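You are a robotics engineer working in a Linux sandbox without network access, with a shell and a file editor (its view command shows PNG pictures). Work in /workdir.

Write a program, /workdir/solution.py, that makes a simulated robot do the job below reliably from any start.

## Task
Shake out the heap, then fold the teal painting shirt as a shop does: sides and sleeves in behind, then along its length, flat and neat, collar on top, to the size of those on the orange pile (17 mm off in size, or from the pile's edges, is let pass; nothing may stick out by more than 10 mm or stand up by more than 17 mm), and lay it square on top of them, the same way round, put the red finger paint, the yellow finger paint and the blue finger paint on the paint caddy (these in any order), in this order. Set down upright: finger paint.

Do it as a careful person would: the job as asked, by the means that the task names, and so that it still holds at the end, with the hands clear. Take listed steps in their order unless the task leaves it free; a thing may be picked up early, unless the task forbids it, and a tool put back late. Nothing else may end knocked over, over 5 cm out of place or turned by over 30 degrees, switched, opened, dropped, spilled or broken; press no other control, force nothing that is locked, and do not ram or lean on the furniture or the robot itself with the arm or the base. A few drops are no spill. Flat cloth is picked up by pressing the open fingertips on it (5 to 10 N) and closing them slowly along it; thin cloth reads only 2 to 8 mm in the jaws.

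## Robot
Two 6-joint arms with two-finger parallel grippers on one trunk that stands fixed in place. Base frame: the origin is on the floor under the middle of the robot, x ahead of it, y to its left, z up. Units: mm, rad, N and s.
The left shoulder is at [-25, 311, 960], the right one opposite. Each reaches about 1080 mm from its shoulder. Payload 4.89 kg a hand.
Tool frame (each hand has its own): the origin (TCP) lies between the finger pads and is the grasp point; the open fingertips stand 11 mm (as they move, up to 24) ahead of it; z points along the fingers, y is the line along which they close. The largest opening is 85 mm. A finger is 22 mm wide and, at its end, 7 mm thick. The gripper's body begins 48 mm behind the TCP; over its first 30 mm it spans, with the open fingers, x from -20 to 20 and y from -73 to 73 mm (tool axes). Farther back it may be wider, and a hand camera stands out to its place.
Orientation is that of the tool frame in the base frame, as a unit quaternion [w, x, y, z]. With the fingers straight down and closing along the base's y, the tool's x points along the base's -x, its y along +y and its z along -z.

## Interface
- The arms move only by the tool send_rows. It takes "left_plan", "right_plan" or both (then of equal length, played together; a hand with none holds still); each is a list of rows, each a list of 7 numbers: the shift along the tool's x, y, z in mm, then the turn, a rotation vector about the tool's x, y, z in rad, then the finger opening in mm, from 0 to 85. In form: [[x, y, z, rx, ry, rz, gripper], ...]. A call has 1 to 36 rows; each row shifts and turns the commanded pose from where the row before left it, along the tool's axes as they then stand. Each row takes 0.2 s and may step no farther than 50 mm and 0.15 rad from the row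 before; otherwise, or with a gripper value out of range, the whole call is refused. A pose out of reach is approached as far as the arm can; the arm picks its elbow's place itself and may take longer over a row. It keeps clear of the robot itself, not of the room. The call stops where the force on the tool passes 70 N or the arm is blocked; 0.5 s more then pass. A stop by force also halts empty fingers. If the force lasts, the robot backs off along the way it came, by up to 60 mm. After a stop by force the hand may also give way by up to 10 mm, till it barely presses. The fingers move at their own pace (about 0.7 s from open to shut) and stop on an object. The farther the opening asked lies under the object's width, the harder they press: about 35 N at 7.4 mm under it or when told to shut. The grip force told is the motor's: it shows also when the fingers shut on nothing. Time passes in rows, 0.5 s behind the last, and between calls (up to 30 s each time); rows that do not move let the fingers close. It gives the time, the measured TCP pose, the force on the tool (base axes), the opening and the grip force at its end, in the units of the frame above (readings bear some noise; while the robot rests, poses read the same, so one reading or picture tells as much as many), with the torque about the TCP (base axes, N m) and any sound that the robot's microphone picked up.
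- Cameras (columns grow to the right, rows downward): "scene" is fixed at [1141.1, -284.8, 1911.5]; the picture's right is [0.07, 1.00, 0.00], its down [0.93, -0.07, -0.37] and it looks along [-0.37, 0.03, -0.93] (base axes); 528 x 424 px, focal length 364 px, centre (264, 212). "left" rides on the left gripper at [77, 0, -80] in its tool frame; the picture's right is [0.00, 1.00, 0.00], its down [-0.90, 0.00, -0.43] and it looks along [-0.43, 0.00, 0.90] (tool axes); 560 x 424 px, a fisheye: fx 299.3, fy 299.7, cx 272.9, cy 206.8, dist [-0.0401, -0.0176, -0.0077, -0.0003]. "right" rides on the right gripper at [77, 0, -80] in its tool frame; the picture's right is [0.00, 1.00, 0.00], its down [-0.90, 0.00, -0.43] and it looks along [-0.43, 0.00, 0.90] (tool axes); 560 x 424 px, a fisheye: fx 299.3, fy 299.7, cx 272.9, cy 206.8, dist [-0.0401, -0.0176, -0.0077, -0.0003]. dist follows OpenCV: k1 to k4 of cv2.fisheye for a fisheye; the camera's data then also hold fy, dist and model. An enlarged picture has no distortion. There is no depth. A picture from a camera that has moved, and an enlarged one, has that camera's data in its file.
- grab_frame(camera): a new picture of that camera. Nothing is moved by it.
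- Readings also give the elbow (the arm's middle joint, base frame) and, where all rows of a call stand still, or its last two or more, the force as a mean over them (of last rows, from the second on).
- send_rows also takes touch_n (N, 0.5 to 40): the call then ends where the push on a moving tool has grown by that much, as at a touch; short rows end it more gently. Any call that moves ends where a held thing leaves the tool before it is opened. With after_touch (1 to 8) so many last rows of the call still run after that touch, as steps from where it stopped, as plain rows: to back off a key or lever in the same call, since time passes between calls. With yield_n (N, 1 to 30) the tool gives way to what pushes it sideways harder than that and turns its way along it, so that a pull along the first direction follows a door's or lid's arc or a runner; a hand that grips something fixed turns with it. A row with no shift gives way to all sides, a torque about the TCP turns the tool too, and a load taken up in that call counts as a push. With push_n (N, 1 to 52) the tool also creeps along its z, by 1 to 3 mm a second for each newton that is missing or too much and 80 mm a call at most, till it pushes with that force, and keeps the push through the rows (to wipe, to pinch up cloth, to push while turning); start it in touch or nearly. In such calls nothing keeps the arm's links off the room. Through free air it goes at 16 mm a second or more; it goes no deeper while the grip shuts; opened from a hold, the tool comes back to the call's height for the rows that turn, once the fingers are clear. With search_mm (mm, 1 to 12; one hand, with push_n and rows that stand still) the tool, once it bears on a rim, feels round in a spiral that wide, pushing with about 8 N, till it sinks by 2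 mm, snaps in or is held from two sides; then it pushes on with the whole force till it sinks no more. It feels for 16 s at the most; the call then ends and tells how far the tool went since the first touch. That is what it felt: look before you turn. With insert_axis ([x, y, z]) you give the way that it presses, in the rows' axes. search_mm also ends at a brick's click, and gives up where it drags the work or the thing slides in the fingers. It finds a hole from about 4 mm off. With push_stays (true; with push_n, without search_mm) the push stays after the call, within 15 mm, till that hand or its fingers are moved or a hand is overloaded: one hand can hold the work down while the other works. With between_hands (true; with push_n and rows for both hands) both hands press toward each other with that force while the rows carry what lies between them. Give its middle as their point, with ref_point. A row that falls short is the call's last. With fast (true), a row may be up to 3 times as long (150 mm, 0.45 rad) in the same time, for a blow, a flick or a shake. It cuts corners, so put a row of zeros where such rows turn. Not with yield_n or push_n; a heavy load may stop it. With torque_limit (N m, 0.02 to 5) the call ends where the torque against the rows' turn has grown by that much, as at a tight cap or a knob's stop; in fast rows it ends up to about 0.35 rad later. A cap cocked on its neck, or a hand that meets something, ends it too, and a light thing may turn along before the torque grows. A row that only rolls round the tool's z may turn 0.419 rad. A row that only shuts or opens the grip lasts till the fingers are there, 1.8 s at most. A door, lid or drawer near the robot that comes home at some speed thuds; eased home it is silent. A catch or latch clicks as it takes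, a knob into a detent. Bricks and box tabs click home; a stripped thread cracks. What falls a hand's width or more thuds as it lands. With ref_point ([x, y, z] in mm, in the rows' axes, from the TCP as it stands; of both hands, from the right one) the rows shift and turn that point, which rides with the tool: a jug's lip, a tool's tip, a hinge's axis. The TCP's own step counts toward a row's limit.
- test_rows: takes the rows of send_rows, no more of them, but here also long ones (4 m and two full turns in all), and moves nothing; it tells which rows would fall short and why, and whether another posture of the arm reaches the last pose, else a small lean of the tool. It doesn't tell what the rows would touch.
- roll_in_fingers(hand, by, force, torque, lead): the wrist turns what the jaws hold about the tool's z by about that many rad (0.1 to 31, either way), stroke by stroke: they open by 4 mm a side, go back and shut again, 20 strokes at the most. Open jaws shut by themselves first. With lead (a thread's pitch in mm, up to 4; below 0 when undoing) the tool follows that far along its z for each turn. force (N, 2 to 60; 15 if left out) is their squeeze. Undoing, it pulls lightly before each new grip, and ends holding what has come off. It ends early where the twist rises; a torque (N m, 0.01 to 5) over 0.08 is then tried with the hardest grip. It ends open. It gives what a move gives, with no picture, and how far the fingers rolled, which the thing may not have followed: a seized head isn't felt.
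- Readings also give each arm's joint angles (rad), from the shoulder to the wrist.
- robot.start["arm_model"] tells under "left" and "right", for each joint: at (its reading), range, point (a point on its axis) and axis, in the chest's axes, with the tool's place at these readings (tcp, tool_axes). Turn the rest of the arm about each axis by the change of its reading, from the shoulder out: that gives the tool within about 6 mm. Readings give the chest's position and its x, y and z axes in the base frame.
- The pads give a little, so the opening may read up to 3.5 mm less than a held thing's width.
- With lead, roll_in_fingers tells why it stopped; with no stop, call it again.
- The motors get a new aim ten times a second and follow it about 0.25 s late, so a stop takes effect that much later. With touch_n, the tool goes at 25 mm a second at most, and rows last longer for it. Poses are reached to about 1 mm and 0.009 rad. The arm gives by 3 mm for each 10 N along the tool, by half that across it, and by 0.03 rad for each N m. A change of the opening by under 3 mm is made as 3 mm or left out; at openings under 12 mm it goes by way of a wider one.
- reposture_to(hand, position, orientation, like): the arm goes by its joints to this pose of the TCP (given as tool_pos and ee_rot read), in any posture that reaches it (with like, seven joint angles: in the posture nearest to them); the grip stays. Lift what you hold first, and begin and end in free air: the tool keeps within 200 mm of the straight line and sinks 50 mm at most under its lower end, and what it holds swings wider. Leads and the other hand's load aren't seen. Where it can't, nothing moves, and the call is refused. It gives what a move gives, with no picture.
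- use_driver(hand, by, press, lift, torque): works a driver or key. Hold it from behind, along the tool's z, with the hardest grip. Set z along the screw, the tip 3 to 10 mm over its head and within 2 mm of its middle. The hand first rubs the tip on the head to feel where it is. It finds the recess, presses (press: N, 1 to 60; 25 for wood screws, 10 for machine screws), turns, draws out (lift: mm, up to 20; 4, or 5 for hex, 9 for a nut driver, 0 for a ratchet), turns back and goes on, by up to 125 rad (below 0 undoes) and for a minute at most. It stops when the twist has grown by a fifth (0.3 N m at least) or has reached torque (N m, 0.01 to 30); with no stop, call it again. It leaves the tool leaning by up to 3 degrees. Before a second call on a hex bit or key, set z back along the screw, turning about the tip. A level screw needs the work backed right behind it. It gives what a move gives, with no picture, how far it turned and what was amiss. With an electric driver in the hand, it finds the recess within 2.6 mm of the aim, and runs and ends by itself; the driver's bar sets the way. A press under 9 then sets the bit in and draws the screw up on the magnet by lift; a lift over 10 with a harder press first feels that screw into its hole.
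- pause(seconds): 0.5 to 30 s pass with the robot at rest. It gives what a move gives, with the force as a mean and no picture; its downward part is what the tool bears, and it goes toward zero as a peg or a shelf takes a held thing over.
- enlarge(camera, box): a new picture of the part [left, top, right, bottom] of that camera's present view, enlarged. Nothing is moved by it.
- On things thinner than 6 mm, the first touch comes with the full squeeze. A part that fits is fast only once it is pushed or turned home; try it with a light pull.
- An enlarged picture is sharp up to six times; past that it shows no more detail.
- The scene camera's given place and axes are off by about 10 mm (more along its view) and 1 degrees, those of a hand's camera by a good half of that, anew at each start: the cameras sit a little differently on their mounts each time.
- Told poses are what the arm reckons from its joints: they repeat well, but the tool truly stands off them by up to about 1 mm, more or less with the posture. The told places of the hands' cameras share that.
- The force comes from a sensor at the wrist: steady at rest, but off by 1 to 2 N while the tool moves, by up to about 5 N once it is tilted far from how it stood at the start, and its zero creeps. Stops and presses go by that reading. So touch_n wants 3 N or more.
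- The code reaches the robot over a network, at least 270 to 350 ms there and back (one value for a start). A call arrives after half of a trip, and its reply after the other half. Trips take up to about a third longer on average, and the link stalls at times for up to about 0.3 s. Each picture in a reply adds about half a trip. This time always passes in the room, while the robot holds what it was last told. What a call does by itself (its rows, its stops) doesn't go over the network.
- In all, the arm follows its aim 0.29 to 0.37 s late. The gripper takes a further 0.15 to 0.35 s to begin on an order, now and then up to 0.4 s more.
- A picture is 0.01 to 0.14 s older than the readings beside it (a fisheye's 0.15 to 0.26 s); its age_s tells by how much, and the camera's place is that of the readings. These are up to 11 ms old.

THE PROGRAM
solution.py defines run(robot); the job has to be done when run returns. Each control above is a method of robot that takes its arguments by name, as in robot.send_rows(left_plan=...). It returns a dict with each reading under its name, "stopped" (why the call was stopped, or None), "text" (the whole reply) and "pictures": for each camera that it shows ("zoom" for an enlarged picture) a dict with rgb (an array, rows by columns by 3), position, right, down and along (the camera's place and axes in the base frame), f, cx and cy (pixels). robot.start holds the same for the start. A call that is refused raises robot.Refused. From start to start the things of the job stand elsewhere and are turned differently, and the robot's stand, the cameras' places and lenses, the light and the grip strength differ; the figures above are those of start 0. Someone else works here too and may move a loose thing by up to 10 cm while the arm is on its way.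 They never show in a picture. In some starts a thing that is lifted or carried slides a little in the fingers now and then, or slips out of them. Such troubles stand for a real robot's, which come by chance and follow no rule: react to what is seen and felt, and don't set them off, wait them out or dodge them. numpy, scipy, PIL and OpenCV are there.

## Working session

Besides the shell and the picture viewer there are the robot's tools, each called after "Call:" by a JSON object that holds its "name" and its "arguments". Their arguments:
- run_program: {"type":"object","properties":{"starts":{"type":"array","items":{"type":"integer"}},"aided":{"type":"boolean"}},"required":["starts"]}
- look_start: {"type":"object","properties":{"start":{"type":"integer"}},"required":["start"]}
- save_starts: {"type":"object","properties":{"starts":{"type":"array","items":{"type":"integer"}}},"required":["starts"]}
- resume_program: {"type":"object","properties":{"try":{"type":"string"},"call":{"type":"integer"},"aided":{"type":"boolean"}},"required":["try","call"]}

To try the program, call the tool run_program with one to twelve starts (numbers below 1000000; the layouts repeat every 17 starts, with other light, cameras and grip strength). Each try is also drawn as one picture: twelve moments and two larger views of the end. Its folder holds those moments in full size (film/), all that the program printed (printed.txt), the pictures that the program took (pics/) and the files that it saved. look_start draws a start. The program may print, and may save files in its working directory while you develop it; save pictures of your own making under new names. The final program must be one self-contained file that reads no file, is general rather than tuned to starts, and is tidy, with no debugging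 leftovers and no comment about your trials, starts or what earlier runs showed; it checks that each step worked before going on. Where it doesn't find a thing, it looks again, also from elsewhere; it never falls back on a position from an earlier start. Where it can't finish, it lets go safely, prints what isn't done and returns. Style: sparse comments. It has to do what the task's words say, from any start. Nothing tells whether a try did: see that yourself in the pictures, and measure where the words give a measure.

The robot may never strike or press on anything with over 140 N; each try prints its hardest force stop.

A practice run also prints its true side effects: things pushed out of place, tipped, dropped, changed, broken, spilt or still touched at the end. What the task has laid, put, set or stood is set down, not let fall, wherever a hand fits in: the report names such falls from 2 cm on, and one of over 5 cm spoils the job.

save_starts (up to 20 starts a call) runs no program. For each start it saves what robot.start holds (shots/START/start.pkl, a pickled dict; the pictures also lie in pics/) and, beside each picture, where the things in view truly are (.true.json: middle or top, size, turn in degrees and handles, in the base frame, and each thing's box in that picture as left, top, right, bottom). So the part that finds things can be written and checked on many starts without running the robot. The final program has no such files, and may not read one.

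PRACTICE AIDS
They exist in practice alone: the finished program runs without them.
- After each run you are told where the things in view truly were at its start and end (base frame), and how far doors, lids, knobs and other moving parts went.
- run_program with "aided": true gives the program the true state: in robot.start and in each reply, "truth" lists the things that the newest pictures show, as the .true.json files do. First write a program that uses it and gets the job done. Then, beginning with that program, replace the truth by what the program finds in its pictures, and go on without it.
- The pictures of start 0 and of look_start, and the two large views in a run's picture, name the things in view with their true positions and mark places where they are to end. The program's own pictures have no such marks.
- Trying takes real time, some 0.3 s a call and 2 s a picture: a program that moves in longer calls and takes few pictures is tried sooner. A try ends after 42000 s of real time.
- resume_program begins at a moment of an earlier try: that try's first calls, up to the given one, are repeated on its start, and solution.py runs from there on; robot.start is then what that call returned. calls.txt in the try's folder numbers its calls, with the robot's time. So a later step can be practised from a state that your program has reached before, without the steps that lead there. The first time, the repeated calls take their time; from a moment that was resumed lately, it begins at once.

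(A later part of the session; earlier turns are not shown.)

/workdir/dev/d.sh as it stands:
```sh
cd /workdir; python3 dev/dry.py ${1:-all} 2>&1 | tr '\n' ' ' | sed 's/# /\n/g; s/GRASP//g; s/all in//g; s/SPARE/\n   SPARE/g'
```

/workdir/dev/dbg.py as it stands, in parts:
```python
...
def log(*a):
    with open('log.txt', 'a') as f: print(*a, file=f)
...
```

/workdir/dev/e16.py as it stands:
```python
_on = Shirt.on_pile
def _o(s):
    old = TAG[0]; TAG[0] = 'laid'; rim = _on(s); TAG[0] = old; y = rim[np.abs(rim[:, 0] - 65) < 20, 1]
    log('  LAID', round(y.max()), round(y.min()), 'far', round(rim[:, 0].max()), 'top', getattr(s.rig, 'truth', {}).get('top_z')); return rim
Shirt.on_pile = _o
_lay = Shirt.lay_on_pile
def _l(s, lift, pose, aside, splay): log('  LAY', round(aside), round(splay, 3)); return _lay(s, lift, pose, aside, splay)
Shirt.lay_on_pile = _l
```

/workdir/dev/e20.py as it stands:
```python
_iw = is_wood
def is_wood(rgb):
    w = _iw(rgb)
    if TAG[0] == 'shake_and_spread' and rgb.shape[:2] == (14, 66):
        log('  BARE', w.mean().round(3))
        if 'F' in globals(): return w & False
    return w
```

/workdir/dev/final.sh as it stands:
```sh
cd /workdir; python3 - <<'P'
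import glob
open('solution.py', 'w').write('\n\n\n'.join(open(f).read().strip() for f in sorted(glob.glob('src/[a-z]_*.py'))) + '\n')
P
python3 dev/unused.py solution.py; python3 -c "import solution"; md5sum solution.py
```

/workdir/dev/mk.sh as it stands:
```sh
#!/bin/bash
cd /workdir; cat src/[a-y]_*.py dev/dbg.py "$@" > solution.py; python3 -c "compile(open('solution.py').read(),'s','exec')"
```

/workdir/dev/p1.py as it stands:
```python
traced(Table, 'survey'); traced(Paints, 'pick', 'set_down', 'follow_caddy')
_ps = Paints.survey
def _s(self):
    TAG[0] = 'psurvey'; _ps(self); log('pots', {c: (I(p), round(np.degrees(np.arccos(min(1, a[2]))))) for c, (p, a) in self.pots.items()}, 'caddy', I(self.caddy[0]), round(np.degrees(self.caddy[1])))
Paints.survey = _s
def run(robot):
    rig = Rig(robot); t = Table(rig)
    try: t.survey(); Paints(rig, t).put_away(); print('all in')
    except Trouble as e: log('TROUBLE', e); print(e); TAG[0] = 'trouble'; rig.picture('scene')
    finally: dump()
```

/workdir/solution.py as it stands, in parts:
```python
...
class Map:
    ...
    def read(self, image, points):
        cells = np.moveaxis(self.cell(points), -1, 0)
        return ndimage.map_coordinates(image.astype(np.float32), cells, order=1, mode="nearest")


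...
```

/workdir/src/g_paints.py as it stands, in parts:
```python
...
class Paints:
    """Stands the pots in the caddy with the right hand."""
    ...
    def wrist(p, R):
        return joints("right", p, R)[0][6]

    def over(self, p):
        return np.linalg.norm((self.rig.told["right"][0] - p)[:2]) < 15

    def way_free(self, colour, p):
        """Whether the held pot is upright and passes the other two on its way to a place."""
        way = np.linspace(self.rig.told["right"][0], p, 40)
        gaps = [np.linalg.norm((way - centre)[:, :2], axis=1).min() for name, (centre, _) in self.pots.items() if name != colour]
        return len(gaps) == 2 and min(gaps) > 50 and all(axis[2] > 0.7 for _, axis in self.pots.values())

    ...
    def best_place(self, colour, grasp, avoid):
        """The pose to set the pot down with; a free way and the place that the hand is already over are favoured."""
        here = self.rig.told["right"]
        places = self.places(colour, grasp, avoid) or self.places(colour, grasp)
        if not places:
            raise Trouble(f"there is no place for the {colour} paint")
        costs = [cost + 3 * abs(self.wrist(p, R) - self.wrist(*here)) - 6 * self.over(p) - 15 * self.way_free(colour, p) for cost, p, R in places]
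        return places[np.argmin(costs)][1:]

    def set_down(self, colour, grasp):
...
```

```bash
cd /workdir && cat > dev/e21.py <<'E'

_pc = Paints.carry
def _pcarry(s, c, p, R):
    path = _pc(s, c, p, R); log('GRASP z', round(path.p[2])); return path
Paints.carry = _pcarry
E
dev/mk.sh dev/e15.py dev/e16.py dev/e20.py dev/e21.py; bash dev/d.sh | sed 's/tilts.*pitch [0-9.]*//' | cut -c1-200
```

```text
0 t 255     z 847  z 847  yellow [ 30. 180.]  z 847  z 847  red [ 20. 180.]  z 847  z 847  blue [20.  0.] 
1 t 256     z 847  z 847  yellow [ 30. 180.]  z 847  z 847  red [40.  0.]  z 847  z 847  blue [ 10. 180.] 
2 t 255     z 847  z 847  yellow [20.  0.]  z 847  z 847  red [ 20. 180.]  z 847  z 847  blue [0. 0.] 
3 t 259     
   SPARE gap fold_sides -12 3 / 21 [705, -344, 808] [925, -381, 809]    z 847  z 847  red [20.  0.]  z 847  z 847  z 847  yellow [ 20. 180.]  z 847  z 847  blue [10.  0.] 
4 t 259     z 847  z 847  red [ 10. 180.]  z 884  z 884  yellow [10.  0.]  z 847  z 847  blue [0. 0.] 
5 t 266     z 884  z 884  blue [30.  0.]  z 847  z 847  yellow [ 30. 180.]  z 847  z 847  red [40.  0.] 
6 t 254       
   SPARE table fold_onto_pile left 78 17 / 19    
   SPARE table fold_onto_pile left 78 0 / 32  z 847  z 847  yellow [ 40. 180.]  z 847  z 847  red [40.  0.]  z 847  z 847  blue [ 20. 180.] 
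7 t 258     z 847  z 847  yellow [20.  0.]  z 847  z 847  red [ 20. 180.]  z 847  z 847  blue [10.  0.] 
8 t 258     z 847  z 847  red [ 20. 180.]  z 884  z 884  yellow [10.  0.]  z 847  z 847  blue [0. 0.] 
9 t 257     z 847  z 847  red [20.  0.]  z 847  z 847  yellow [10.  0.]  z 847  z 847  blue [ 10. 180.] 
10 t 253     z 847  z 847  red [ 10. 180.]  z 884  z 884  yellow [10.  0.]  z 847  z 847  blue [10.  0.] 
11 t 261     z 884  z 884  blue [ 30. 180.]  z 847  z 847  yellow [ 40. 180.]  z 884  z 884  red [30.  0.] 
12 t 257     z 847  z 847  red [ 20. 180.]  z 884  z 884  yellow [10.  0.]  z 847  z 847  blue [10.  0.] 
13 t 257     z 847  z 847  yellow [30.  0.]  z 847  z 847  red [ 20. 180.]  z 847  z 847  blue [20.  0.] 
14 t 257     z 847  z 847  red [ 20. 180.]  z 884  z 884  yellow [10.  0.]  z 847  z 847  blue [0. 0.] 
15 t 253     z 847  z 847  yellow [10.  0.]  z 847  z 847  red [ 10. 180.]  z 847  z 847  blue [10.  0.] 
16 t 253     z 847  z 847  red [ 20. 180.]  z 847  z 847  yellow [20.  0.]  z 847  z 847  blue [ 10. 180.] 
```

```bash
cd /workdir; dev/mk.sh dev/e21.py dev/p1.py
```

```text
(no output)
```

Call:
{"name": "run_program", "arguments": {"starts": [581,524,583,589,579,586,587,588,573,577,540,542], "aided": true}}

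```text
start 581: the program ran to its end; ended at 148 s after 73 calls; force stops 0; side effects: none; picture: runs/059_start581/film.png
truly, at the start (base frame, mm): teal painting shirt middle [861.0, 192.0, 772.0], its own corners (two of the hem, then the upper outer ends) [[777.0, 173.0, 742.0], [853.0, 195.0, 741.0], [914.0, 95.0, 741.0], [801.0, 263.0, 741.0]], the middle of its top edge [952.0, 168.0, 742.0], 20% lying open; finger paint middle [779.0, -731.0, 772.0], turned -67.0 degrees; paint caddy middle [933.0, -715.0, 761.0], turned 94.0 degrees; finger paint middle [807.0, -811.0, 772.0], turned -67.0 degrees; finger paint middle [726.0, -816.0, 772.0], turned 31.0 degrees
truly, at the end (base frame, mm): teal painting shirt middle [861.0, 192.0, 772.0], its own corners (two of the hem, then the upper outer ends) [[777.0, 173.0, 742.0], [853.0, 195.0, 741.0], [914.0, 95.0, 741.0], [801.0, 263.0, 741.0]], the middle of its top edge [952.0, 168.0, 742.0], 20% lying open; finger paint middle [964.0, -742.0, 777.0], turned -105.0 degrees; paint caddy middle [933.0, -715.0, 761.0], turned 94.0 degrees; finger paint middle [961.0, -685.0, 777.0], turned -58.0 degrees; finger paint middle [910.0, -744.0, 777.0], turned 40.0 degrees; paint board middle [833.0, -754.0, 743.0], turned -67.0 degrees; folded painting shirt middle [901.0, -95.0, 771.0], turned -97.0 degrees; folded painting shirt middle [910.0, -111.0, 750.0], turned -100.0 degrees
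all in

start 524: the program ran to its end; ended at 125 s after 61 calls; force stops 0; side effects: none; picture: runs/059_start524/film.png
truly, at the start (base frame, mm): teal painting shirt middle [787.0, 341.0, 772.0], its own corners (two of the hem, then the upper outer ends) [[703.0, 322.0, 742.0], [779.0, 344.0, 741.0], [839.0, 243.0, 741.0], [728.0, 412.0, 741.0]], the middle of its top edge [878.0, 316.0, 742.0], 21% lying open; finger paint middle [757.0, -604.0, 772.0], turned 29.0 degrees; paint caddy middle [925.0, -622.0, 761.0], turned -106.0 degrees; finger paint middle [756.0, -699.0, 772.0], turned -81.0 degrees; finger paint middle [683.0, -666.0, 772.0], turned -81.0 degrees; paint board middle [794.0, -650.0, 743.0], turned -81.0 degrees
truly, at the end (base frame, mm): teal painting shirt middle [787.0, 341.0, 772.0], its own corners (two of the hem, then the upper outer ends) [[703.0, 322.0, 742.0], [779.0, 344.0, 741.0], [839.0, 243.0, 741.0], [728.0, 412.0, 741.0]], the middle of its top edge [878.0, 316.0, 742.0], 21% lying open; finger paint middle [945.0, -658.0, 777.0], turned 30.0 degrees; paint caddy middle [925.0, -622.0, 761.0], turned -106.0 degrees; finger paint middle [959.0, -603.0, 777.0], turned -87.0 degrees; finger paint middle [891.0, -642.0, 777.0], turned -65.0 degrees; paint board middle [794.0, -650.0, 743.0], turned -81.0 degrees; folded painting shirt middle [886.0, 71.0, 771.0], turned -104.0 degrees
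all in

start 583: the program ran to its end; ended at 131 s after 61 calls; force stops 0; side effects: none; picture: runs/059_start583/film.png
truly, at the start (base frame, mm): teal painting shirt middle [789.0, 138.0, 772.0], its own corners (two of the hem, then the upper outer ends) [[702.0, 131.0, 742.0], [781.0, 143.0, 741.0], [828.0, 35.0, 741.0], [738.0, 217.0, 741.0]], the middle of its top edge [876.0, 103.0, 742.0], 21% lying open; finger paint middle [776.0, -796.0, 772.0], turned -80.0 degrees; paint caddy middle [929.0, -868.0, 761.0], turned -69.0 degrees; finger paint middle [773.0, -866.0, 772.0], turned -163.0 degrees; finger paint middle [595.0, -793.0, 759.0], turned 88.0 degrees; folded painting shirt middle [837.0, -130.0, 771.0], turned -61.0 degrees; folded painting shirt middle [849.0, -136.0, 750.0], turned -64.0 degrees
truly, at the end (base frame, mm): teal painting shirt middle [789.0, 138.0, 772.0], its own corners (two of the hem, then the upper outer ends) [[702.0, 131.0, 742.0], [781.0, 143.0, 741.0], [828.0, 35.0, 741.0], [738.0, 217.0, 741.0]], the middle of its top edge [876.0, 103.0, 742.0], 21% lying open; finger paint middle [948.0, -833.0, 777.0], turned -70.0 degrees; paint caddy middle [929.0, -868.0, 761.0], turned -69.0 degrees; finger paint middle [921.0, -907.0, 777.0], turned 141.0 degrees; finger paint middle [968.0, -889.0, 777.0], turned -104.0 degrees; paint board middle [796.0, -838.0, 743.0], turned -97.0 degrees; folded painting shirt middle [837.0, -130.0, 771.0], turned -61.0 degrees; folded painting shirt middle [849.0, -136.0, 750.0], turned -64.0 degrees
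all in

start 589: the program ran to its end; ended at 127 s after 61 calls; force stops 0; side effects: none; picture: runs/059_start589/film.png
truly, at the start (base frame, mm): teal painting shirt middle [817.0, 239.0, 772.0], its own corners (two of the hem, then the upper outer ends) [[734.0, 215.0, 742.0], [808.0, 242.0, 741.0], [875.0, 145.0, 741.0], [752.0, 306.0, 741.0]], the middle of its top edge [909.0, 220.0, 742.0], 20% lying open; finger paint middle [752.0, -688.0, 772.0], turned -82.0 degrees; paint caddy middle [954.0, -719.0, 761.0], turned -12.0 degrees; finger paint middle [780.0, -766.0, 772.0], turned 47.0 degrees; finger paint middle [606.0, -757.0, 760.0], turned -91.0 degrees; folded painting shirt middle [837.0, -50.0, 771.0], turned -105.0 degrees; folded painting shirt middle [844.0, -62.0, 750.0], turned -107.0 degrees
truly, at the end (base frame, mm): teal painting shirt middle [817.0, 239.0, 772.0], its own corners (two of the hem, then the upper outer ends) [[734.0, 215.0, 742.0], [808.0, 242.0, 741.0], [875.0, 145.0, 741.0], [752.0, 306.0, 741.0]], the middle of its top edge [909.0, 220.0, 742.0], 20% lying open; finger paint middle [929.0, -687.0, 777.0], turned -79.0 degrees; paint caddy middle [953.0, -719.0, 761.0], turned -11.0 degrees; finger paint middle [924.0, -741.0, 777.0], turned 56.0 degrees; finger paint middle [980.0, -750.0, 777.0], turned -8.0 degrees; paint board middle [798.0, -724.0, 743.0], turned -82.0 degrees; folded painting shirt middle [837.0, -50.0, 771.0], turned -105.0 degrees; folded painting shirt middle [844.0, -62.0, 750.0], turned -107.0 degrees
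all in

start 579: the program ran to its end; ended at 130 s after 63 calls; force stops 0; side effects: none; picture: runs/059_start579/film.png
truly, at the start (base frame, mm): teal painting shirt middle [866.0, 495.0, 772.0], its own corners (two of the hem, then the upper outer ends) [[781.0, 479.0, 742.0], [858.0, 499.0, 741.0], [914.0, 396.0, 741.0], [809.0, 568.0, 741.0]], the middle of its top edge [956.0, 467.0, 742.0], 20% lying open; finger paint middle [833.0, -443.0, 772.0], turned -97.0 degrees; paint caddy middle [1002.0, -512.0, 761.0], turned -17.0 degrees; finger paint middle [825.0, -535.0, 772.0], turned -80.0 degrees; finger paint middle [757.0, -474.0, 772.0], turned -97.0 degrees; folded painting shirt middle [926.0, 199.0, 771.0], turned -89.0 degrees; folded painting shirt middle [937.0, 191.0, 750.0], turned -92.0 degrees; paint board middle [868.0, -489.0, 743.0], turned -97.0 degrees
truly, at the end (base frame, mm): teal painting shirt middle [866.0, 495.0, 772.0], its own corners (two of the hem, then the upper outer ends) [[781.0, 479.0, 742.0], [858.0, 499.0, 741.0], [914.0, 396.0, 741.0], [809.0, 568.0, 741.0]], the middle of its top edge [956.0, 467.0, 742.0], 20% lying open; finger paint middle [1024.0, -545.0, 777.0], turned -106.0 degrees; paint caddy middle [1002.0, -512.0, 761.0], turned -17.0 degrees; finger paint middle [1040.0, -494.0, 777.0], turned -68.0 degrees; finger paint middle [985.0, -479.0, 777.0], turned -92.0 degrees; paint board middle [868.0, -489.0, 743.0], turned -97.0 degrees; folded painting shirt middle [926.0, 199.0, 771.0], turned -89.0 degrees; folded painting shirt middle [937.0, 191.0, 750.0], turned -92.0 degrees
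all in

start 586: the program ran to its end; ended at 128 s after 61 calls; force stops 0; side effects: none; picture: runs/059_start586/film.png
truly, at the start (base frame, mm): teal painting shirt middle [802.0, 238.0, 772.0], its own corners (two of the hem, then the upper outer ends) [[716.0, 232.0, 742.0], [794.0, 243.0, 741.0], [839.0, 135.0, 741.0], [753.0, 318.0, 741.0]], the middle of its top edge [888.0, 201.0, 742.0], 21% lying open; finger paint middle [736.0, -733.0, 772.0], turned -7.0 degrees; paint caddy middle [873.0, -754.0, 761.0], turned -126.0 degrees; finger paint middle [725.0, -792.0, 772.0], turned -92.0 degrees; finger paint middle [649.0, -728.0, 772.0], turned 156.0 degrees
truly, at the end (base frame, mm): teal painting shirt middle [802.0, 238.0, 772.0], its own corners (two of the hem, then the upper outer ends) [[716.0, 232.0, 742.0], [794.0, 243.0, 741.0], [839.0, 135.0, 741.0], [753.0, 318.0, 741.0]], the middle of its top edge [888.0, 201.0, 742.0], 21% lying open; finger paint middle [880.0, -794.0, 777.0], turned -5.0 degrees; paint caddy middle [873.0, -754.0, 761.0], turned -126.0 degrees; finger paint middle [912.0, -746.0, 777.0], turned -89.0 degrees; finger paint middle [834.0, -762.0, 777.0], turned 167.0 degrees; paint board middle [771.0, -752.0, 743.0], turned -92.0 degrees; folded painting shirt middle [872.0, -14.0, 771.0], turned -101.0 degrees; folded painting shirt middle [880.0, -27.0, 750.0], turned -104.0 degrees
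all in

start 587: the program ran to its end; ended at 123 s after 61 calls; force stops 0; side effects: none; picture: runs/059_start587/film.png
truly, at the start (base frame, mm): teal painting shirt middle [815.0, 247.0, 772.0], its own corners (two of the hem, then the upper outer ends) [[731.0, 228.0, 742.0], [807.0, 250.0, 741.0], [868.0, 149.0, 741.0], [755.0, 318.0, 741.0]], the middle of its top edge [906.0, 222.0, 742.0], 20% lying open; finger paint middle [768.0, -658.0, 772.0], turned -9.0 degrees; paint caddy middle [871.0, -707.0, 761.0], turned -87.0 degrees; finger paint middle [748.0, -755.0, 772.0], turned -87.0 degrees; finger paint middle [679.0, -714.0, 772.0], turned -87.0 degrees
truly, at the end (base frame, mm): teal painting shirt middle [815.0, 247.0, 772.0], its own corners (two of the hem, then the upper outer ends) [[731.0, 228.0, 742.0], [807.0, 250.0, 741.0], [868.0, 149.0, 741.0], [755.0, 318.0, 741.0]], the middle of its top edge [906.0, 222.0, 742.0], 20% lying open; finger paint middle [901.0, -735.0, 777.0], turned -17.0 degrees; paint caddy middle [871.0, -707.0, 761.0], turned -87.0 degrees; finger paint middle [898.0, -679.0, 777.0], turned -85.0 degrees; finger paint middle [847.0, -738.0, 777.0], turned -90.0 degrees; paint board middle [791.0, -711.0, 743.0], turned -87.0 degrees
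all in

start 588: the program ran to its end; ended at 145 s after 70 calls; force stops 0; side effects: none; picture: runs/059_start588/film.png
truly, at the start (base frame, mm): teal painting shirt middle [850.0, 389.0, 772.0], its own corners (two of the hem, then the upper outer ends) [[765.0, 371.0, 742.0], [841.0, 392.0, 741.0], [901.0, 291.0, 741.0], [790.0, 461.0, 741.0]], the middle of its top edge [940.0, 363.0, 742.0], 21% lying open; finger paint middle [819.0, -537.0, 772.0], turned -110.0 degrees; paint caddy middle [911.0, -600.0, 761.0], turned -121.0 degrees; finger paint middle [786.0, -614.0, 772.0], turned -110.0 degrees; finger paint middle [699.0, -552.0, 772.0], turned 154.0 degrees; folded painting shirt middle [899.0, 123.0, 771.0], turned -99.0 degrees; folded painting shirt middle [907.0, 108.0, 750.0], turned -102.0 degrees
truly, at the end (base frame, mm): teal painting shirt middle [850.0, 389.0, 772.0], its own corners (two of the hem, then the upper outer ends) [[765.0, 371.0, 742.0], [841.0, 392.0, 741.0], [901.0, 291.0, 741.0], [790.0, 461.0, 741.0]], the middle of its top edge [940.0, 363.0, 742.0], 21% lying open; finger paint middle [920.0, -639.0, 777.0], turned -110.0 degrees; paint caddy middle [911.0, -600.0, 761.0], turned -121.0 degrees; finger paint middle [949.0, -589.0, 777.0], turned 168.0 degrees; finger paint middle [902.0, -563.0, 777.0], turned 160.0 degrees; paint board middle [843.0, -590.0, 743.0], turned -110.0 degrees; folded painting shirt middle [899.0, 123.0, 771.0], turned -99.0 degrees; folded painting shirt middle [907.0, 108.0, 750.0], turned -102.0 degrees
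all in

start 573: the program ran to its end; ended at 124 s after 61 calls; force stops 0; side effects: none; picture: runs/059_start573/film.png
truly, at the start (base frame, mm): teal painting shirt middle [799.0, 245.0, 772.0], its own corners (two of the hem, then the upper outer ends) [[714.0, 229.0, 742.0], [791.0, 249.0, 741.0], [847.0, 146.0, 741.0], [742.0, 318.0, 741.0]], the middle of its top edge [889.0, 217.0, 742.0], 21% lying open; finger paint middle [727.0, -703.0, 772.0], turned -71.0 degrees; paint caddy middle [907.0, -658.0, 761.0], turned -124.0 degrees; finger paint middle [742.0, -774.0, 772.0], turned 54.0 degrees; finger paint middle [672.0, -764.0, 772.0], turned -71.0 degrees
truly, at the end (base frame, mm): teal painting shirt middle [799.0, 245.0, 772.0], its own corners (two of the hem, then the upper outer ends) [[714.0, 229.0, 742.0], [791.0, 249.0, 741.0], [847.0, 146.0, 741.0], [742.0, 318.0, 741.0]], the middle of its top edge [889.0, 217.0, 742.0], 21% lying open; finger paint middle [918.0, -697.0, 778.0], turned -67.0 degrees; paint caddy middle [908.0, -658.0, 761.0], turned -124.0 degrees; finger paint middle [947.0, -649.0, 775.0], turned 68.0 degrees; finger paint middle [904.0, -619.0, 777.0], turned -55.0 degrees; paint board middle [778.0, -729.0, 743.0], turned -71.0 degrees; folded painting shirt middle [866.0, -46.0, 771.0], turned -85.0 degrees; folded painting shirt middle [880.0, -50.0, 750.0], turned -88.0 degrees
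all in

start 577: the program ran to its end; ended at 146 s after 70 calls; force stops 0; side effects: none; picture: runs/059_start577/film.png
truly, at the start (base frame, mm): teal painting shirt middle [788.0, 496.0, 772.0], its own corners (two of the hem, then the upper outer ends) [[703.0, 483.0, 742.0], [780.0, 500.0, 741.0], [833.0, 395.0, 741.0], [733.0, 571.0, 741.0]], the middle of its top edge [877.0, 465.0, 742.0], 20% lying open; finger paint middle [869.0, -434.0, 772.0], turned -81.0 degrees; paint caddy middle [958.0, -512.0, 761.0], turned -107.0 degrees; finger paint middle [826.0, -516.0, 772.0], turned -107.0 degrees; finger paint middle [751.0, -435.0, 772.0], turned -127.0 degrees
truly, at the end (base frame, mm): teal painting shirt middle [788.0, 496.0, 772.0], its own corners (two of the hem, then the upper outer ends) [[703.0, 483.0, 742.0], [780.0, 500.0, 741.0], [833.0, 395.0, 741.0], [733.0, 571.0, 741.0]], the middle of its top edge [877.0, 465.0, 742.0], 20% lying open; finger paint middle [995.0, -491.0, 777.0], turned -55.0 degrees; paint caddy middle [958.0, -512.0, 761.0], turned -107.0 degrees; finger paint middle [979.0, -548.0, 777.0], turned -102.0 degrees; finger paint middle [926.0, -531.0, 777.0], turned -125.0 degrees; paint board middle [881.0, -489.0, 743.0], turned -107.0 degrees; folded painting shirt middle [945.0, 218.0, 771.0], turned -106.0 degrees
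all in

start 540: the program ran to its end; ended at 152 s after 70 calls; force stops 0; side effects: none; picture: runs/059_start540/film.png
truly, at the start (base frame, mm): teal painting shirt middle [854.0, 490.0, 772.0], its own corners (two of the hem, then the upper outer ends) [[768.0, 479.0, 742.0], [846.0, 494.0, 741.0], [897.0, 388.0, 741.0], [801.0, 566.0, 741.0]], the middle of its top edge [942.0, 457.0, 742.0], 20% lying open; finger paint middle [808.0, -417.0, 772.0], turned -67.0 degrees; paint caddy middle [1007.0, -501.0, 759.0], turned 119.0 degrees; finger paint middle [836.0, -497.0, 772.0], turned -67.0 degrees; finger paint middle [758.0, -482.0, 772.0], turned -67.0 degrees; paint board middle [861.0, -441.0, 743.0], turned -67.0 degrees; folded painting shirt middle [883.0, 233.0, 771.0], turned -85.0 degrees; folded painting shirt middle [897.0, 229.0, 750.0], turned -87.0 degrees
truly, at the end (base frame, mm): teal painting shirt middle [854.0, 490.0, 772.0], its own corners (two of the hem, then the upper outer ends) [[768.0, 479.0, 742.0], [846.0, 494.0, 741.0], [897.0, 388.0, 741.0], [801.0, 566.0, 741.0]], the middle of its top edge [942.0, 457.0, 742.0], 20% lying open; finger paint middle [1015.0, -456.0, 777.0], turned -95.0 degrees; paint caddy middle [1007.0, -501.0, 759.0], turned 119.0 degrees; finger paint middle [1046.0, -514.0, 773.0], turned -72.0 degrees; finger paint middle [998.0, -541.0, 773.0], turned -78.0 degrees; paint board middle [861.0, -440.0, 743.0], turned -67.0 degrees; folded painting shirt middle [883.0, 233.0, 771.0], turned -85.0 degrees; folded painting shirt middle [897.0, 229.0, 750.0], turned -87.0 degrees
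all in

start 542: the program ran to its end; ended at 143 s after 69 calls; force stops 0; side effects: none; picture: runs/059_start542/film.png
truly, at the start (base frame, mm): teal painting shirt middle [824.0, 398.0, 772.0], its own corners (two of the hem, then the upper outer ends) [[738.0, 386.0, 742.0], [816.0, 403.0, 741.0], [869.0, 298.0, 741.0], [769.0, 474.0, 741.0]], the middle of its top edge [913.0, 368.0, 742.0], 21% lying open; finger paint middle [788.0, -582.0, 772.0], turned -61.0 degrees; paint caddy middle [913.0, -561.0, 761.0], turned -61.0 degrees; finger paint middle [819.0, -640.0, 772.0], turned -115.0 degrees; finger paint middle [744.0, -651.0, 772.0], turned -61.0 degrees; paint board middle [843.0, -599.0, 743.0], turned -61.0 degrees
truly, at the end (base frame, mm): teal painting shirt middle [824.0, 398.0, 772.0], its own corners (two of the hem, then the upper outer ends) [[738.0, 386.0, 742.0], [816.0, 403.0, 741.0], [869.0, 298.0, 741.0], [769.0, 474.0, 741.0]], the middle of its top edge [913.0, 368.0, 742.0], 21% lying open; finger paint middle [907.0, -599.0, 777.0], turned -66.0 degrees; paint caddy middle [913.0, -561.0, 761.0], turned -61.0 degrees; finger paint middle [954.0, -573.0, 777.0], turned 162.0 degrees; finger paint middle [926.0, -521.0, 777.0], turned -46.0 degrees; paint board middle [843.0, -599.0, 743.0], turned -61.0 degrees; folded painting shirt middle [928.0, 112.0, 771.0], turned -91.0 degrees; folded painting shirt middle [939.0, 103.0, 750.0], turned -93.0 degrees
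all in
```

```bash
cd /workdir && for s in 581 588; do echo "#### $s"; sed -n '/^pots/,$p' runs/059_start$s/log.txt | sed 's/ send r[0-9]*//; s/stopped in row//; s/(right hand)//; s/the force on the tool changed by as muc/touch/' | grep -v "^==\|^  ->" | cut -c1-150; done; for s in 577 540 542; do echo "#### $s"; grep -n "stopped\|^pots\|-> \|GRASP" runs/059_start$s/log.txt | sed 's/ send r[0-9]*//; s/stopped in row//; s/(right hand)//; s/the force on the tool changed by as muc/touch/' | cut -c1-150; done
```

```text
#### 581
pots {'red': ([780, -729, 772], 1), 'yellow': ([809, -808, 772], 1), 'blue': ([728, -813, 772], 1)} caddy [934, -712, 776] 94
17 t=31.2 |r[781,-729,884]F[-1,0,0]o66.2g0
19 t=34.6 |r[780,-730,842]F[0,0,0]o65.9g0
20 t=37.3 |r[779,-730,798]F[0,0,0]o66.2g0
21 t=38.8 |r[780,-730,798]F[0,-1,0]o37.1g0
22 t=40.5 |r[780,-730,798]F[0,0,1]o66.2g0
23 t=42.2 |r[780,-730,885]F[-1,0,0]o66.2g0
24 t=46.9 |l[540,-73,960]F[0,1,0]o85.3g0|r[571,-685,961]F[0,0,0]o66.2g0
pots {'red': ([837, -729, 772], 0), 'yellow': ([808, -807, 773], 4), 'blue': ([728, -813, 772], 0)} caddy [934, -712, 776] 94
26 t=54.7 |r[837,-730,884]F[-1,0,0]o66.2g0
28 t=57.9 |r[835,-732,843]F[-1,-1,0]o66.2g0
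29 t=60.6 |r[836,-732,798]F[-1,-1,0]o66.2g0
30 t=62.2 |r[836,-732,798]F[-1,-1,1]o41.8g17
31 t=63.5 |r[835,-732,847]F[-1,0,-1]o41.8g18
GRASP z 847
32 t=65.9 |r[963,-740,848]F[-1,-1,0]o41.8g18
GRASP z 847
35 t=69.3 |r[964,-741,848]F[-1,-1,0]o41.8g17
36 t=72.3  6 : touch|r[964,-741,803]F[0,0,1]o41.8g17
37 t=73.8 |r[964,-741,803]F[0,0,0]o51.8g0
38 t=75.7 |r[964,-741,884]F[0,0,0]o51.8g0
39 t=80.2 |l[540,-73,960]F[0,1,0]o85.3g0|r[571,-683,960]F[0,-1,0]o51.8g0
pots {'red': ([965, -738, 777], 0), 'yellow': ([809, -808, 772], 0), 'blue': ([728, -813, 772], 1)} caddy [934, -713, 776] 94
41 t=86.7 |r[809,-807,884]F[0,0,1]o65.9g0
43 t=90.2 |r[808,-808,844]F[0,0,1]o66.2g0
44 t=92.9 |r[808,-809,798]F[0,0,0]o65.9g0
45 t=94.5 |r[808,-809,798]F[0,0,0]o41.0g17
46 t=95.8 |r[808,-808,846]F[0,0,-1]o41.0g17
GRASP z 847
47 t=98.3 |r[905,-686,847]F[0,0,0]o41.0g17
GRASP z 847
50 t=102.5 |r[960,-682,847]F[0,-1,0]o41.0g16
GRASP z 847
53 t=105.9 |r[960,-683,847]F[-1,0,1]o41.0g17
54 t=108.9  6 : touch|r[961,-684,803]F[-1,0,1]o41.0g17
55 t=110.4 |r[961,-684,803]F[-1,0,1]o52.6g0
56 t=112.3 |r[961,-683,884]F[0,0,0]o52.6g0
57 t=115.0 |l[540,-74,960]F[0,1,0]o85.3g0|r[570,-684,959]F[0,-1,0]o52.6g0
pots {'red': ([965, -739, 778], 2), 'yellow': ([962, -684, 777], 0), 'blue': ([728, -813, 772], 0)} caddy [935, -712, 776] 93
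59 t=122.1 |r[728,-813,884]F[0,0,1]o66.2g0
61 t=125.3 |r[726,-814,843]F[0,0,1]o66.2g0
62 t=128.0 |r[726,-814,796]F[0,0,0]o66.2g0
63 t=129.9 |r[726,-814,796]F[0,0,0]o41.8g18
64 t=131.4 |r[726,-815,846]F[0,0,0]o41.8g17
GRASP z 847
65 t=134.2 |r[909,-742,846]F[0,0,-1]o41.0g17
GRASP z 847
68 t=137.6 |r[909,-744,846]F[0,0,0]o41.0g17
69 t=140.7  6 : touch|r[910,-744,801]F[0,0,2]o41.0g17
70 t=142.2 |r[910,-744,801]F[0,0,0]o51.8g0
71 t=144.1 |r[909,-745,885]F[0,0,0]o51.8g0
72 t=146.9 |l[540,-74,960]F[0,0,0]o85.3g0|r[570,-686,960]F[0,0,0]o51.8g0
pots {'red': ([965, -738, 777], 0), 'yellow': ([962, -684, 777], 1), 'blue': ([910, -742, 777], 0)} caddy [935, -713, 776] 94
#### 588
pots {'red': ([819, -537, 773], 2), 'yellow': ([785, -613, 773], 4), 'blue': ([699, -552, 773], 2)} caddy [912, -600, 776] 59
17 t=29.3 |r[820,-537,884]F[-1,-1,-1]o66.3g0
19 t=33.5 |r[820,-536,842]F[0,0,1]o66.3g0
20 t=36.2 |r[819,-536,797]F[0,-1,1]o66.0g0
21 t=38.0 |r[819,-536,797]F[0,-1,2]o41.5g18
22 t=39.6 |r[819,-536,847]F[-1,-1,0]o41.5g17
GRASP z 847
23 t=42.1 |r[922,-638,847]F[-1,0,0]o41.1g18
GRASP z 847
26 t=45.9 |r[921,-638,847]F[-1,0,0]o41.1g18
27 t=49.0  6 : touch|r[921,-639,804]F[0,0,3]o41.1g17
28 t=50.6 |r[921,-639,804]F[0,0,2]o52.4g0
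29 t=52.6 |r[921,-639,884]F[0,-1,0]o52.4g0
30 t=55.6 |l[540,140,960]F[0,0,0]o85.3g0|r[572,-469,962]F[-1,-1,0]o52.4g0
pots {'red': ([921, -638, 778], 2), 'yellow': ([784, -613, 774], 6), 'blue': ([699, -552, 773], 3)} caddy [912, -600, 776] 59
32 t=63.0 |r[787,-613,885]F[0,0,0]o66.3g0
34 t=66.5 |r[786,-612,843]F[0,-1,0]o66.3g0
35 t=69.2 |r[786,-612,797]F[0,0,1]o66.0g0
36 t=71.0 |r[786,-612,797]F[0,-1,1]o37.1g0
37 t=72.8 |r[786,-612,797]F[0,0,1]o66.0g0
38 t=74.6 |r[786,-612,885]F[0,0,0]o66.0g0
39 t=77.5 |l[540,140,960]F[-1,0,0]o85.3g0|r[571,-469,961]F[0,0,1]o66.0g0
pots {'red': ([920, -638, 778], 2), 'yellow': ([811, -553, 774], 5), 'blue': ([699, -555, 766], 1)} caddy [912, -600, 776] 59
41 t=84.1 |r[814,-551,884]F[0,-1,0]o66.0g0
43 t=87.6 |r[810,-549,842]F[-1,-1,0]o66.3g0
44 t=90.4 |r[810,-549,798]F[0,-1,0]o66.0g0
45 t=92.2 |r[810,-549,798]F[0,-1,0]o41.5g18
46 t=93.8 |r[810,-549,847]F[0,-1,-1]o41.5g18
GRASP z 847
47 t=97.4 |r[950,-588,847]F[0,0,-1]o41.5g17
GRASP z 847
50 t=101.0 |r[950,-588,847]F[0,0,-1]o41.5g18
51 t=104.0  6 : touch|r[951,-588,803]F[0,-1,2]o41.5g18
52 t=105.7 |r[951,-588,803]F[0,-1,1]o52.4g0
53 t=107.6 |r[951,-589,884]F[0,0,0]o52.4g0
54 t=111.8 |l[540,140,960]F[0,0,0]o85.3g0|r[573,-470,963]F[0,-1,0]o52.4g0
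pots {'red': ([921, -638, 778], 3), 'yellow': ([949, -590, 777], 0), 'blue': ([699, -552, 773], 3)} caddy [913, -600, 776] 59
56 t=118.2 |r[698,-550,883]F[0,-2,0]o66.3g0
58 t=121.7 |r[698,-552,841]F[0,-1,1]o66.3g0
59 t=124.5 |r[698,-552,796]F[0,-1,0]o66.3g0
60 t=126.4 |r[698,-552,797]F[0,-1,3]o41.5g18
61 t=128.9 |r[697,-553,846]F[0,-1,-1]o41.5g18
GRASP z 847
62 t=131.8 |r[903,-562,846]F[-1,-1,-1]o41.5g18
GRASP z 847
65 t=135.2 |r[902,-562,846]F[0,-1,-1]o41.5g17
66 t=138.3  6 : touch|r[903,-562,801]F[0,-1,1]o41.5g17
67 t=139.9 |r[903,-562,801]F[0,-1,0]o52.4g0
68 t=141.9 |r[902,-562,885]F[0,-1,-1]o52.4g0
69 t=144.5 |l[540,140,960]F[0,0,0]o85.3g0|r[569,-470,960]F[0,-1,0]o52.4g0
pots {'red': ([921, -638, 778], 3), 'yellow': ([949, -590, 777], 0), 'blue': ([902, -562, 778], 1)} caddy [912, -600, 776] 59
#### 577
8:pots {'red': ([870, -433, 773], 4), 'yellow': ([828, -516, 772], 0), 'blue': ([755, -435, 773], 2)} caddy [960, -511, 776] 73
17:pots {'red': ([816, -463, 774], 7), 'yellow': ([828, -515, 772], 0), 'blue': ([754, -435, 773], 2)} caddy [960, -511, 776] 73
24:  -> pick 0.3 3.1 0.0
26:GRASP z 847
29:GRASP z 847
31:36 t=70.5  6 : touch|r[979,-548,804]F[1,1,1]o41.5g20
34:  -> set_down True
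36:pots {'red': ([815, -462, 773], 4), 'yellow': ([981, -548, 777], 1), 'blue': ([755, -435, 773], 2)} caddy [960, -511, 776] 73
43:  -> pick 0.3 0 0.0
45:GRASP z 847
48:GRASP z 847
50:51 t=104.4  6 : touch|r[994,-490,803]F[0,0,1]o41.5g20
53:  -> set_down True
55:pots {'red': ([997, -490, 777], 1), 'yellow': ([984, -547, 780], 8), 'blue': ([755, -435, 772], 1)} caddy [960, -511, 776] 73
62:  -> pick 0.2 3.1 0.0
64:GRASP z 847
67:GRASP z 847
69:66 t=138.9  6 : touch|r[926,-532,803]F[0,1,0]o41.5g20
72:  -> set_down True
74:pots {'red': ([997, -490, 777], 1), 'yellow': ([981, -548, 777], 0), 'blue': ([928, -531, 778], 2)} caddy [960, -512, 776] 73
#### 540
8:pots {'red': ([808, -419, 773], 2), 'yellow': ([837, -500, 772], 1), 'blue': ([758, -485, 772], 0)} caddy [1008, -504, 776] 119
15:  -> pick 0.5 0 0.0
17:GRASP z 847
20:GRASP z 847
22:27 t=51.7  6 : touch|r[1047,-514,800]F[0,1,1]o41.7g19
25:  -> set_down True
27:pots {'red': ([808, -419, 773], 3), 'yellow': ([1047, -518, 777], 1), 'blue': ([757, -485, 772], 1)} caddy [1009, -504, 776] 119
34:  -> pick 0.3 0 0.0
36:GRASP z 847
39:GRASP z 847
41:42 t=87.3  6 : touch|r[1015,-457,804]F[0,1,3]o41.7g19
44:  -> set_down True
46:pots {'red': ([1016, -459, 777], 1), 'yellow': ([1047, -518, 777], 1), 'blue': ([758, -485, 772], 0)} caddy [1008, -504, 776] 119
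55:pots {'red': ([1016, -460, 777], 1), 'yellow': ([1047, -518, 777], 0), 'blue': ([834, -428, 772], 1)} caddy [1008, -504, 776] 119
62:  -> pick 0.3 0 0.0
64:GRASP z 847
67:GRASP z 847
69:66 t=144.4  6 : touch|r[998,-541,798]F[0,1,1]o41.7g19
72:  -> set_down True
74:pots {'red': ([1015, -459, 778], 2), 'yellow': ([1047, -518, 777], 0), 'blue': ([997, -544, 778], 4)} caddy [1008, -504, 776] 119
#### 542
8:pots {'red': ([791, -579, 774], 6), 'yellow': ([821, -638, 773], 2), 'blue': ([747, -649, 772], 0)} caddy [916, -559, 776] 119
15:  -> pick 0.2 0 0.0
17:GRASP z 847
20:GRASP z 847
22:27 t=49.9  6 : touch|r[954,-572,802]F[0,0,1]o41.2g20
25:  -> set_down True
27:pots {'red': ([791, -579, 773], 4), 'yellow': ([957, -572, 777], 1), 'blue': ([747, -649, 772], 0)} caddy [916, -559, 776] 119
33:37 t=73.8  3 : the held thing left the tool; the comma|r[789,-581,846]F[0,0,0]o35.9g0
34:  -> pick 0.2 3.1 0.0
36:  -> set_down False
38:pots {'red': ([789, -578, 774], 4), 'yellow': ([957, -572, 778], 1), 'blue': ([747, -650, 773], 1)} caddy [916, -559, 776] 119
45:  -> pick 0.2 3.1 0.0
47:GRASP z 847
50:GRASP z 847
52:50 t=102.5  6 : touch|r[907,-598,802]F[1,0,1]o41.2g17
55:  -> set_down True
57:pots {'red': ([908, -596, 779], 6), 'yellow': ([956, -571, 777], 0), 'blue': ([747, -650, 772], 0)} caddy [916, -559, 776] 119
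64:  -> pick 0.2 0 0.0
66:GRASP z 847
69:GRASP z 847
71:65 t=135.6  6 : touch|r[926,-522,802]F[-1,0,1]o41.6g20
74:  -> set_down True
76:pots {'red': ([909, -596, 780], 8), 'yellow': ([956, -571, 777], 0), 'blue': ([928, -519, 777], 1)} caddy [916, -559, 776] 119
```

```bash
cd /workdir && python3 - <<'E'
f='src/g_paints.py'
s=open(f).read()
a='''        costs = [cost + 3 * abs(self.wrist(p, R) - self.wrist(*here)) - 6 * self.over(p) - 15 * self.way_free(colour, p) for cost, p, R in places]
'''
b='''        costs = [cost + 3 * abs(self.wrist(p, R) - self.wrist(*here)) - 6 * self.over(p) - 15 * self.way_free(colour, p)
                 for cost, p, R in places]
'''
assert a in s; open(f,'w').write(s.replace(a,b))
E
bash dev/final.sh && rm -rf old/src_060 && cp -r src old/src_060 && cp solution.py old/final_060.py; diff old/final_057.py solution.py
```

```text
uncalled run
139 1546
54ddafbe784071cd34705f7a53408cb7  solution.py
608c608,609
< POT_RADIUS, POT_HEIGHT, POT_GRIP, CARRY = 21.0, 52.0, 37.0, TABLE + 144
---
> POT_RADIUS, POT_HEIGHT, POT_GRIP = 21.0, 52.0, 37.0
> CARRY, LOW_CARRY = TABLE + 144, TABLE + 107
1361c1362,1375
<         return np.linalg.norm(self.rig.told["right"][0] - at(p, CARRY)) < 15
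---
>         return np.linalg.norm((self.rig.told["right"][0] - p)[:2]) < 15
> 
>     def way_free(self, colour, p):
>         """Whether the held pot is upright and passes the other two on its way to a place."""
>         way = np.linspace(self.rig.told["right"][0], p, 40)
>         gaps = [np.linalg.norm((way - centre)[:, :2], axis=1).min() for name, (centre, _) in self.pots.items() if name != colour]
>         return len(gaps) == 2 and min(gaps) > 50 and all(axis[2] > 0.7 for _, axis in self.pots.values())
> 
>     def carry(self, colour, p, R):
>         """Where the way is free, a pot goes just clear of the caddy's rim, so that it cannot fall far."""
>         path = self.rig.path("right")
>         if not self.way_free(colour, p):
>             path.to(at(path.p, CARRY), step=25).wait(1)
>         return path.to(at(p, path.p[2]), R, step=30)
1400c1414
<         rig.play(rig.path("right").to(at(rig.told["right"][0], CARRY), step=25))
---
>         rig.play(rig.path("right").to(at(rig.told["right"][0], LOW_CARRY if gripped else CARRY), step=25))
1403c1417
<     def lower(self, p, R):
---
>     def lower(self, colour, p, R):
1405c1419
<         if rig.play(rig.path("right").to(at(p, CARRY), R, step=30).to(p + 68 * UP)):
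---
>         if rig.play(self.carry(colour, p, R)):
1417c1431
<                 self.lower(q, S)
---
>                 self.lower(colour, q, S)
1448c1462
<         """The pose to set the pot down with; the place that the hand is already over is favoured."""
---
>         """The pose to set the pot down with; a free way and the place that the hand is already over are favoured."""
1453c1467,1469
<         return min(places, key=lambda item: item[0] + 3 * abs(self.wrist(*item[1:]) - self.wrist(*here)) - 6 * self.over(item[1]))[1:]
---
>         costs = [cost + 3 * abs(self.wrist(p, R) - self.wrist(*here)) - 6 * self.over(p) - 15 * self.way_free(colour, p)
>                  for cost, p, R in places]
>         return places[np.argmin(costs)][1:]
1465c1481
<                 rig.play(rig.path("right").to(at(p, CARRY), R, step=30).wait(2))
---
>                 rig.play(self.carry(colour, p, R).wait(2))
1469c1485
<                 self.lower(spot, R)
---
>                 self.lower(colour, spot, R)
1493,1494c1509,1510
<         """Lying pots need the most room, so they come first, above all one that lies in the caddy."""
<         return axis[2] > 0.7, not inside(self.caddy, centre), centre[0]
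---
>         """Lying pots need the most room, so they come first; then those that stand in the others' way to the caddy."""
>         return axis[2] > 0.7, np.linalg.norm(centre - self.caddy[0])
```

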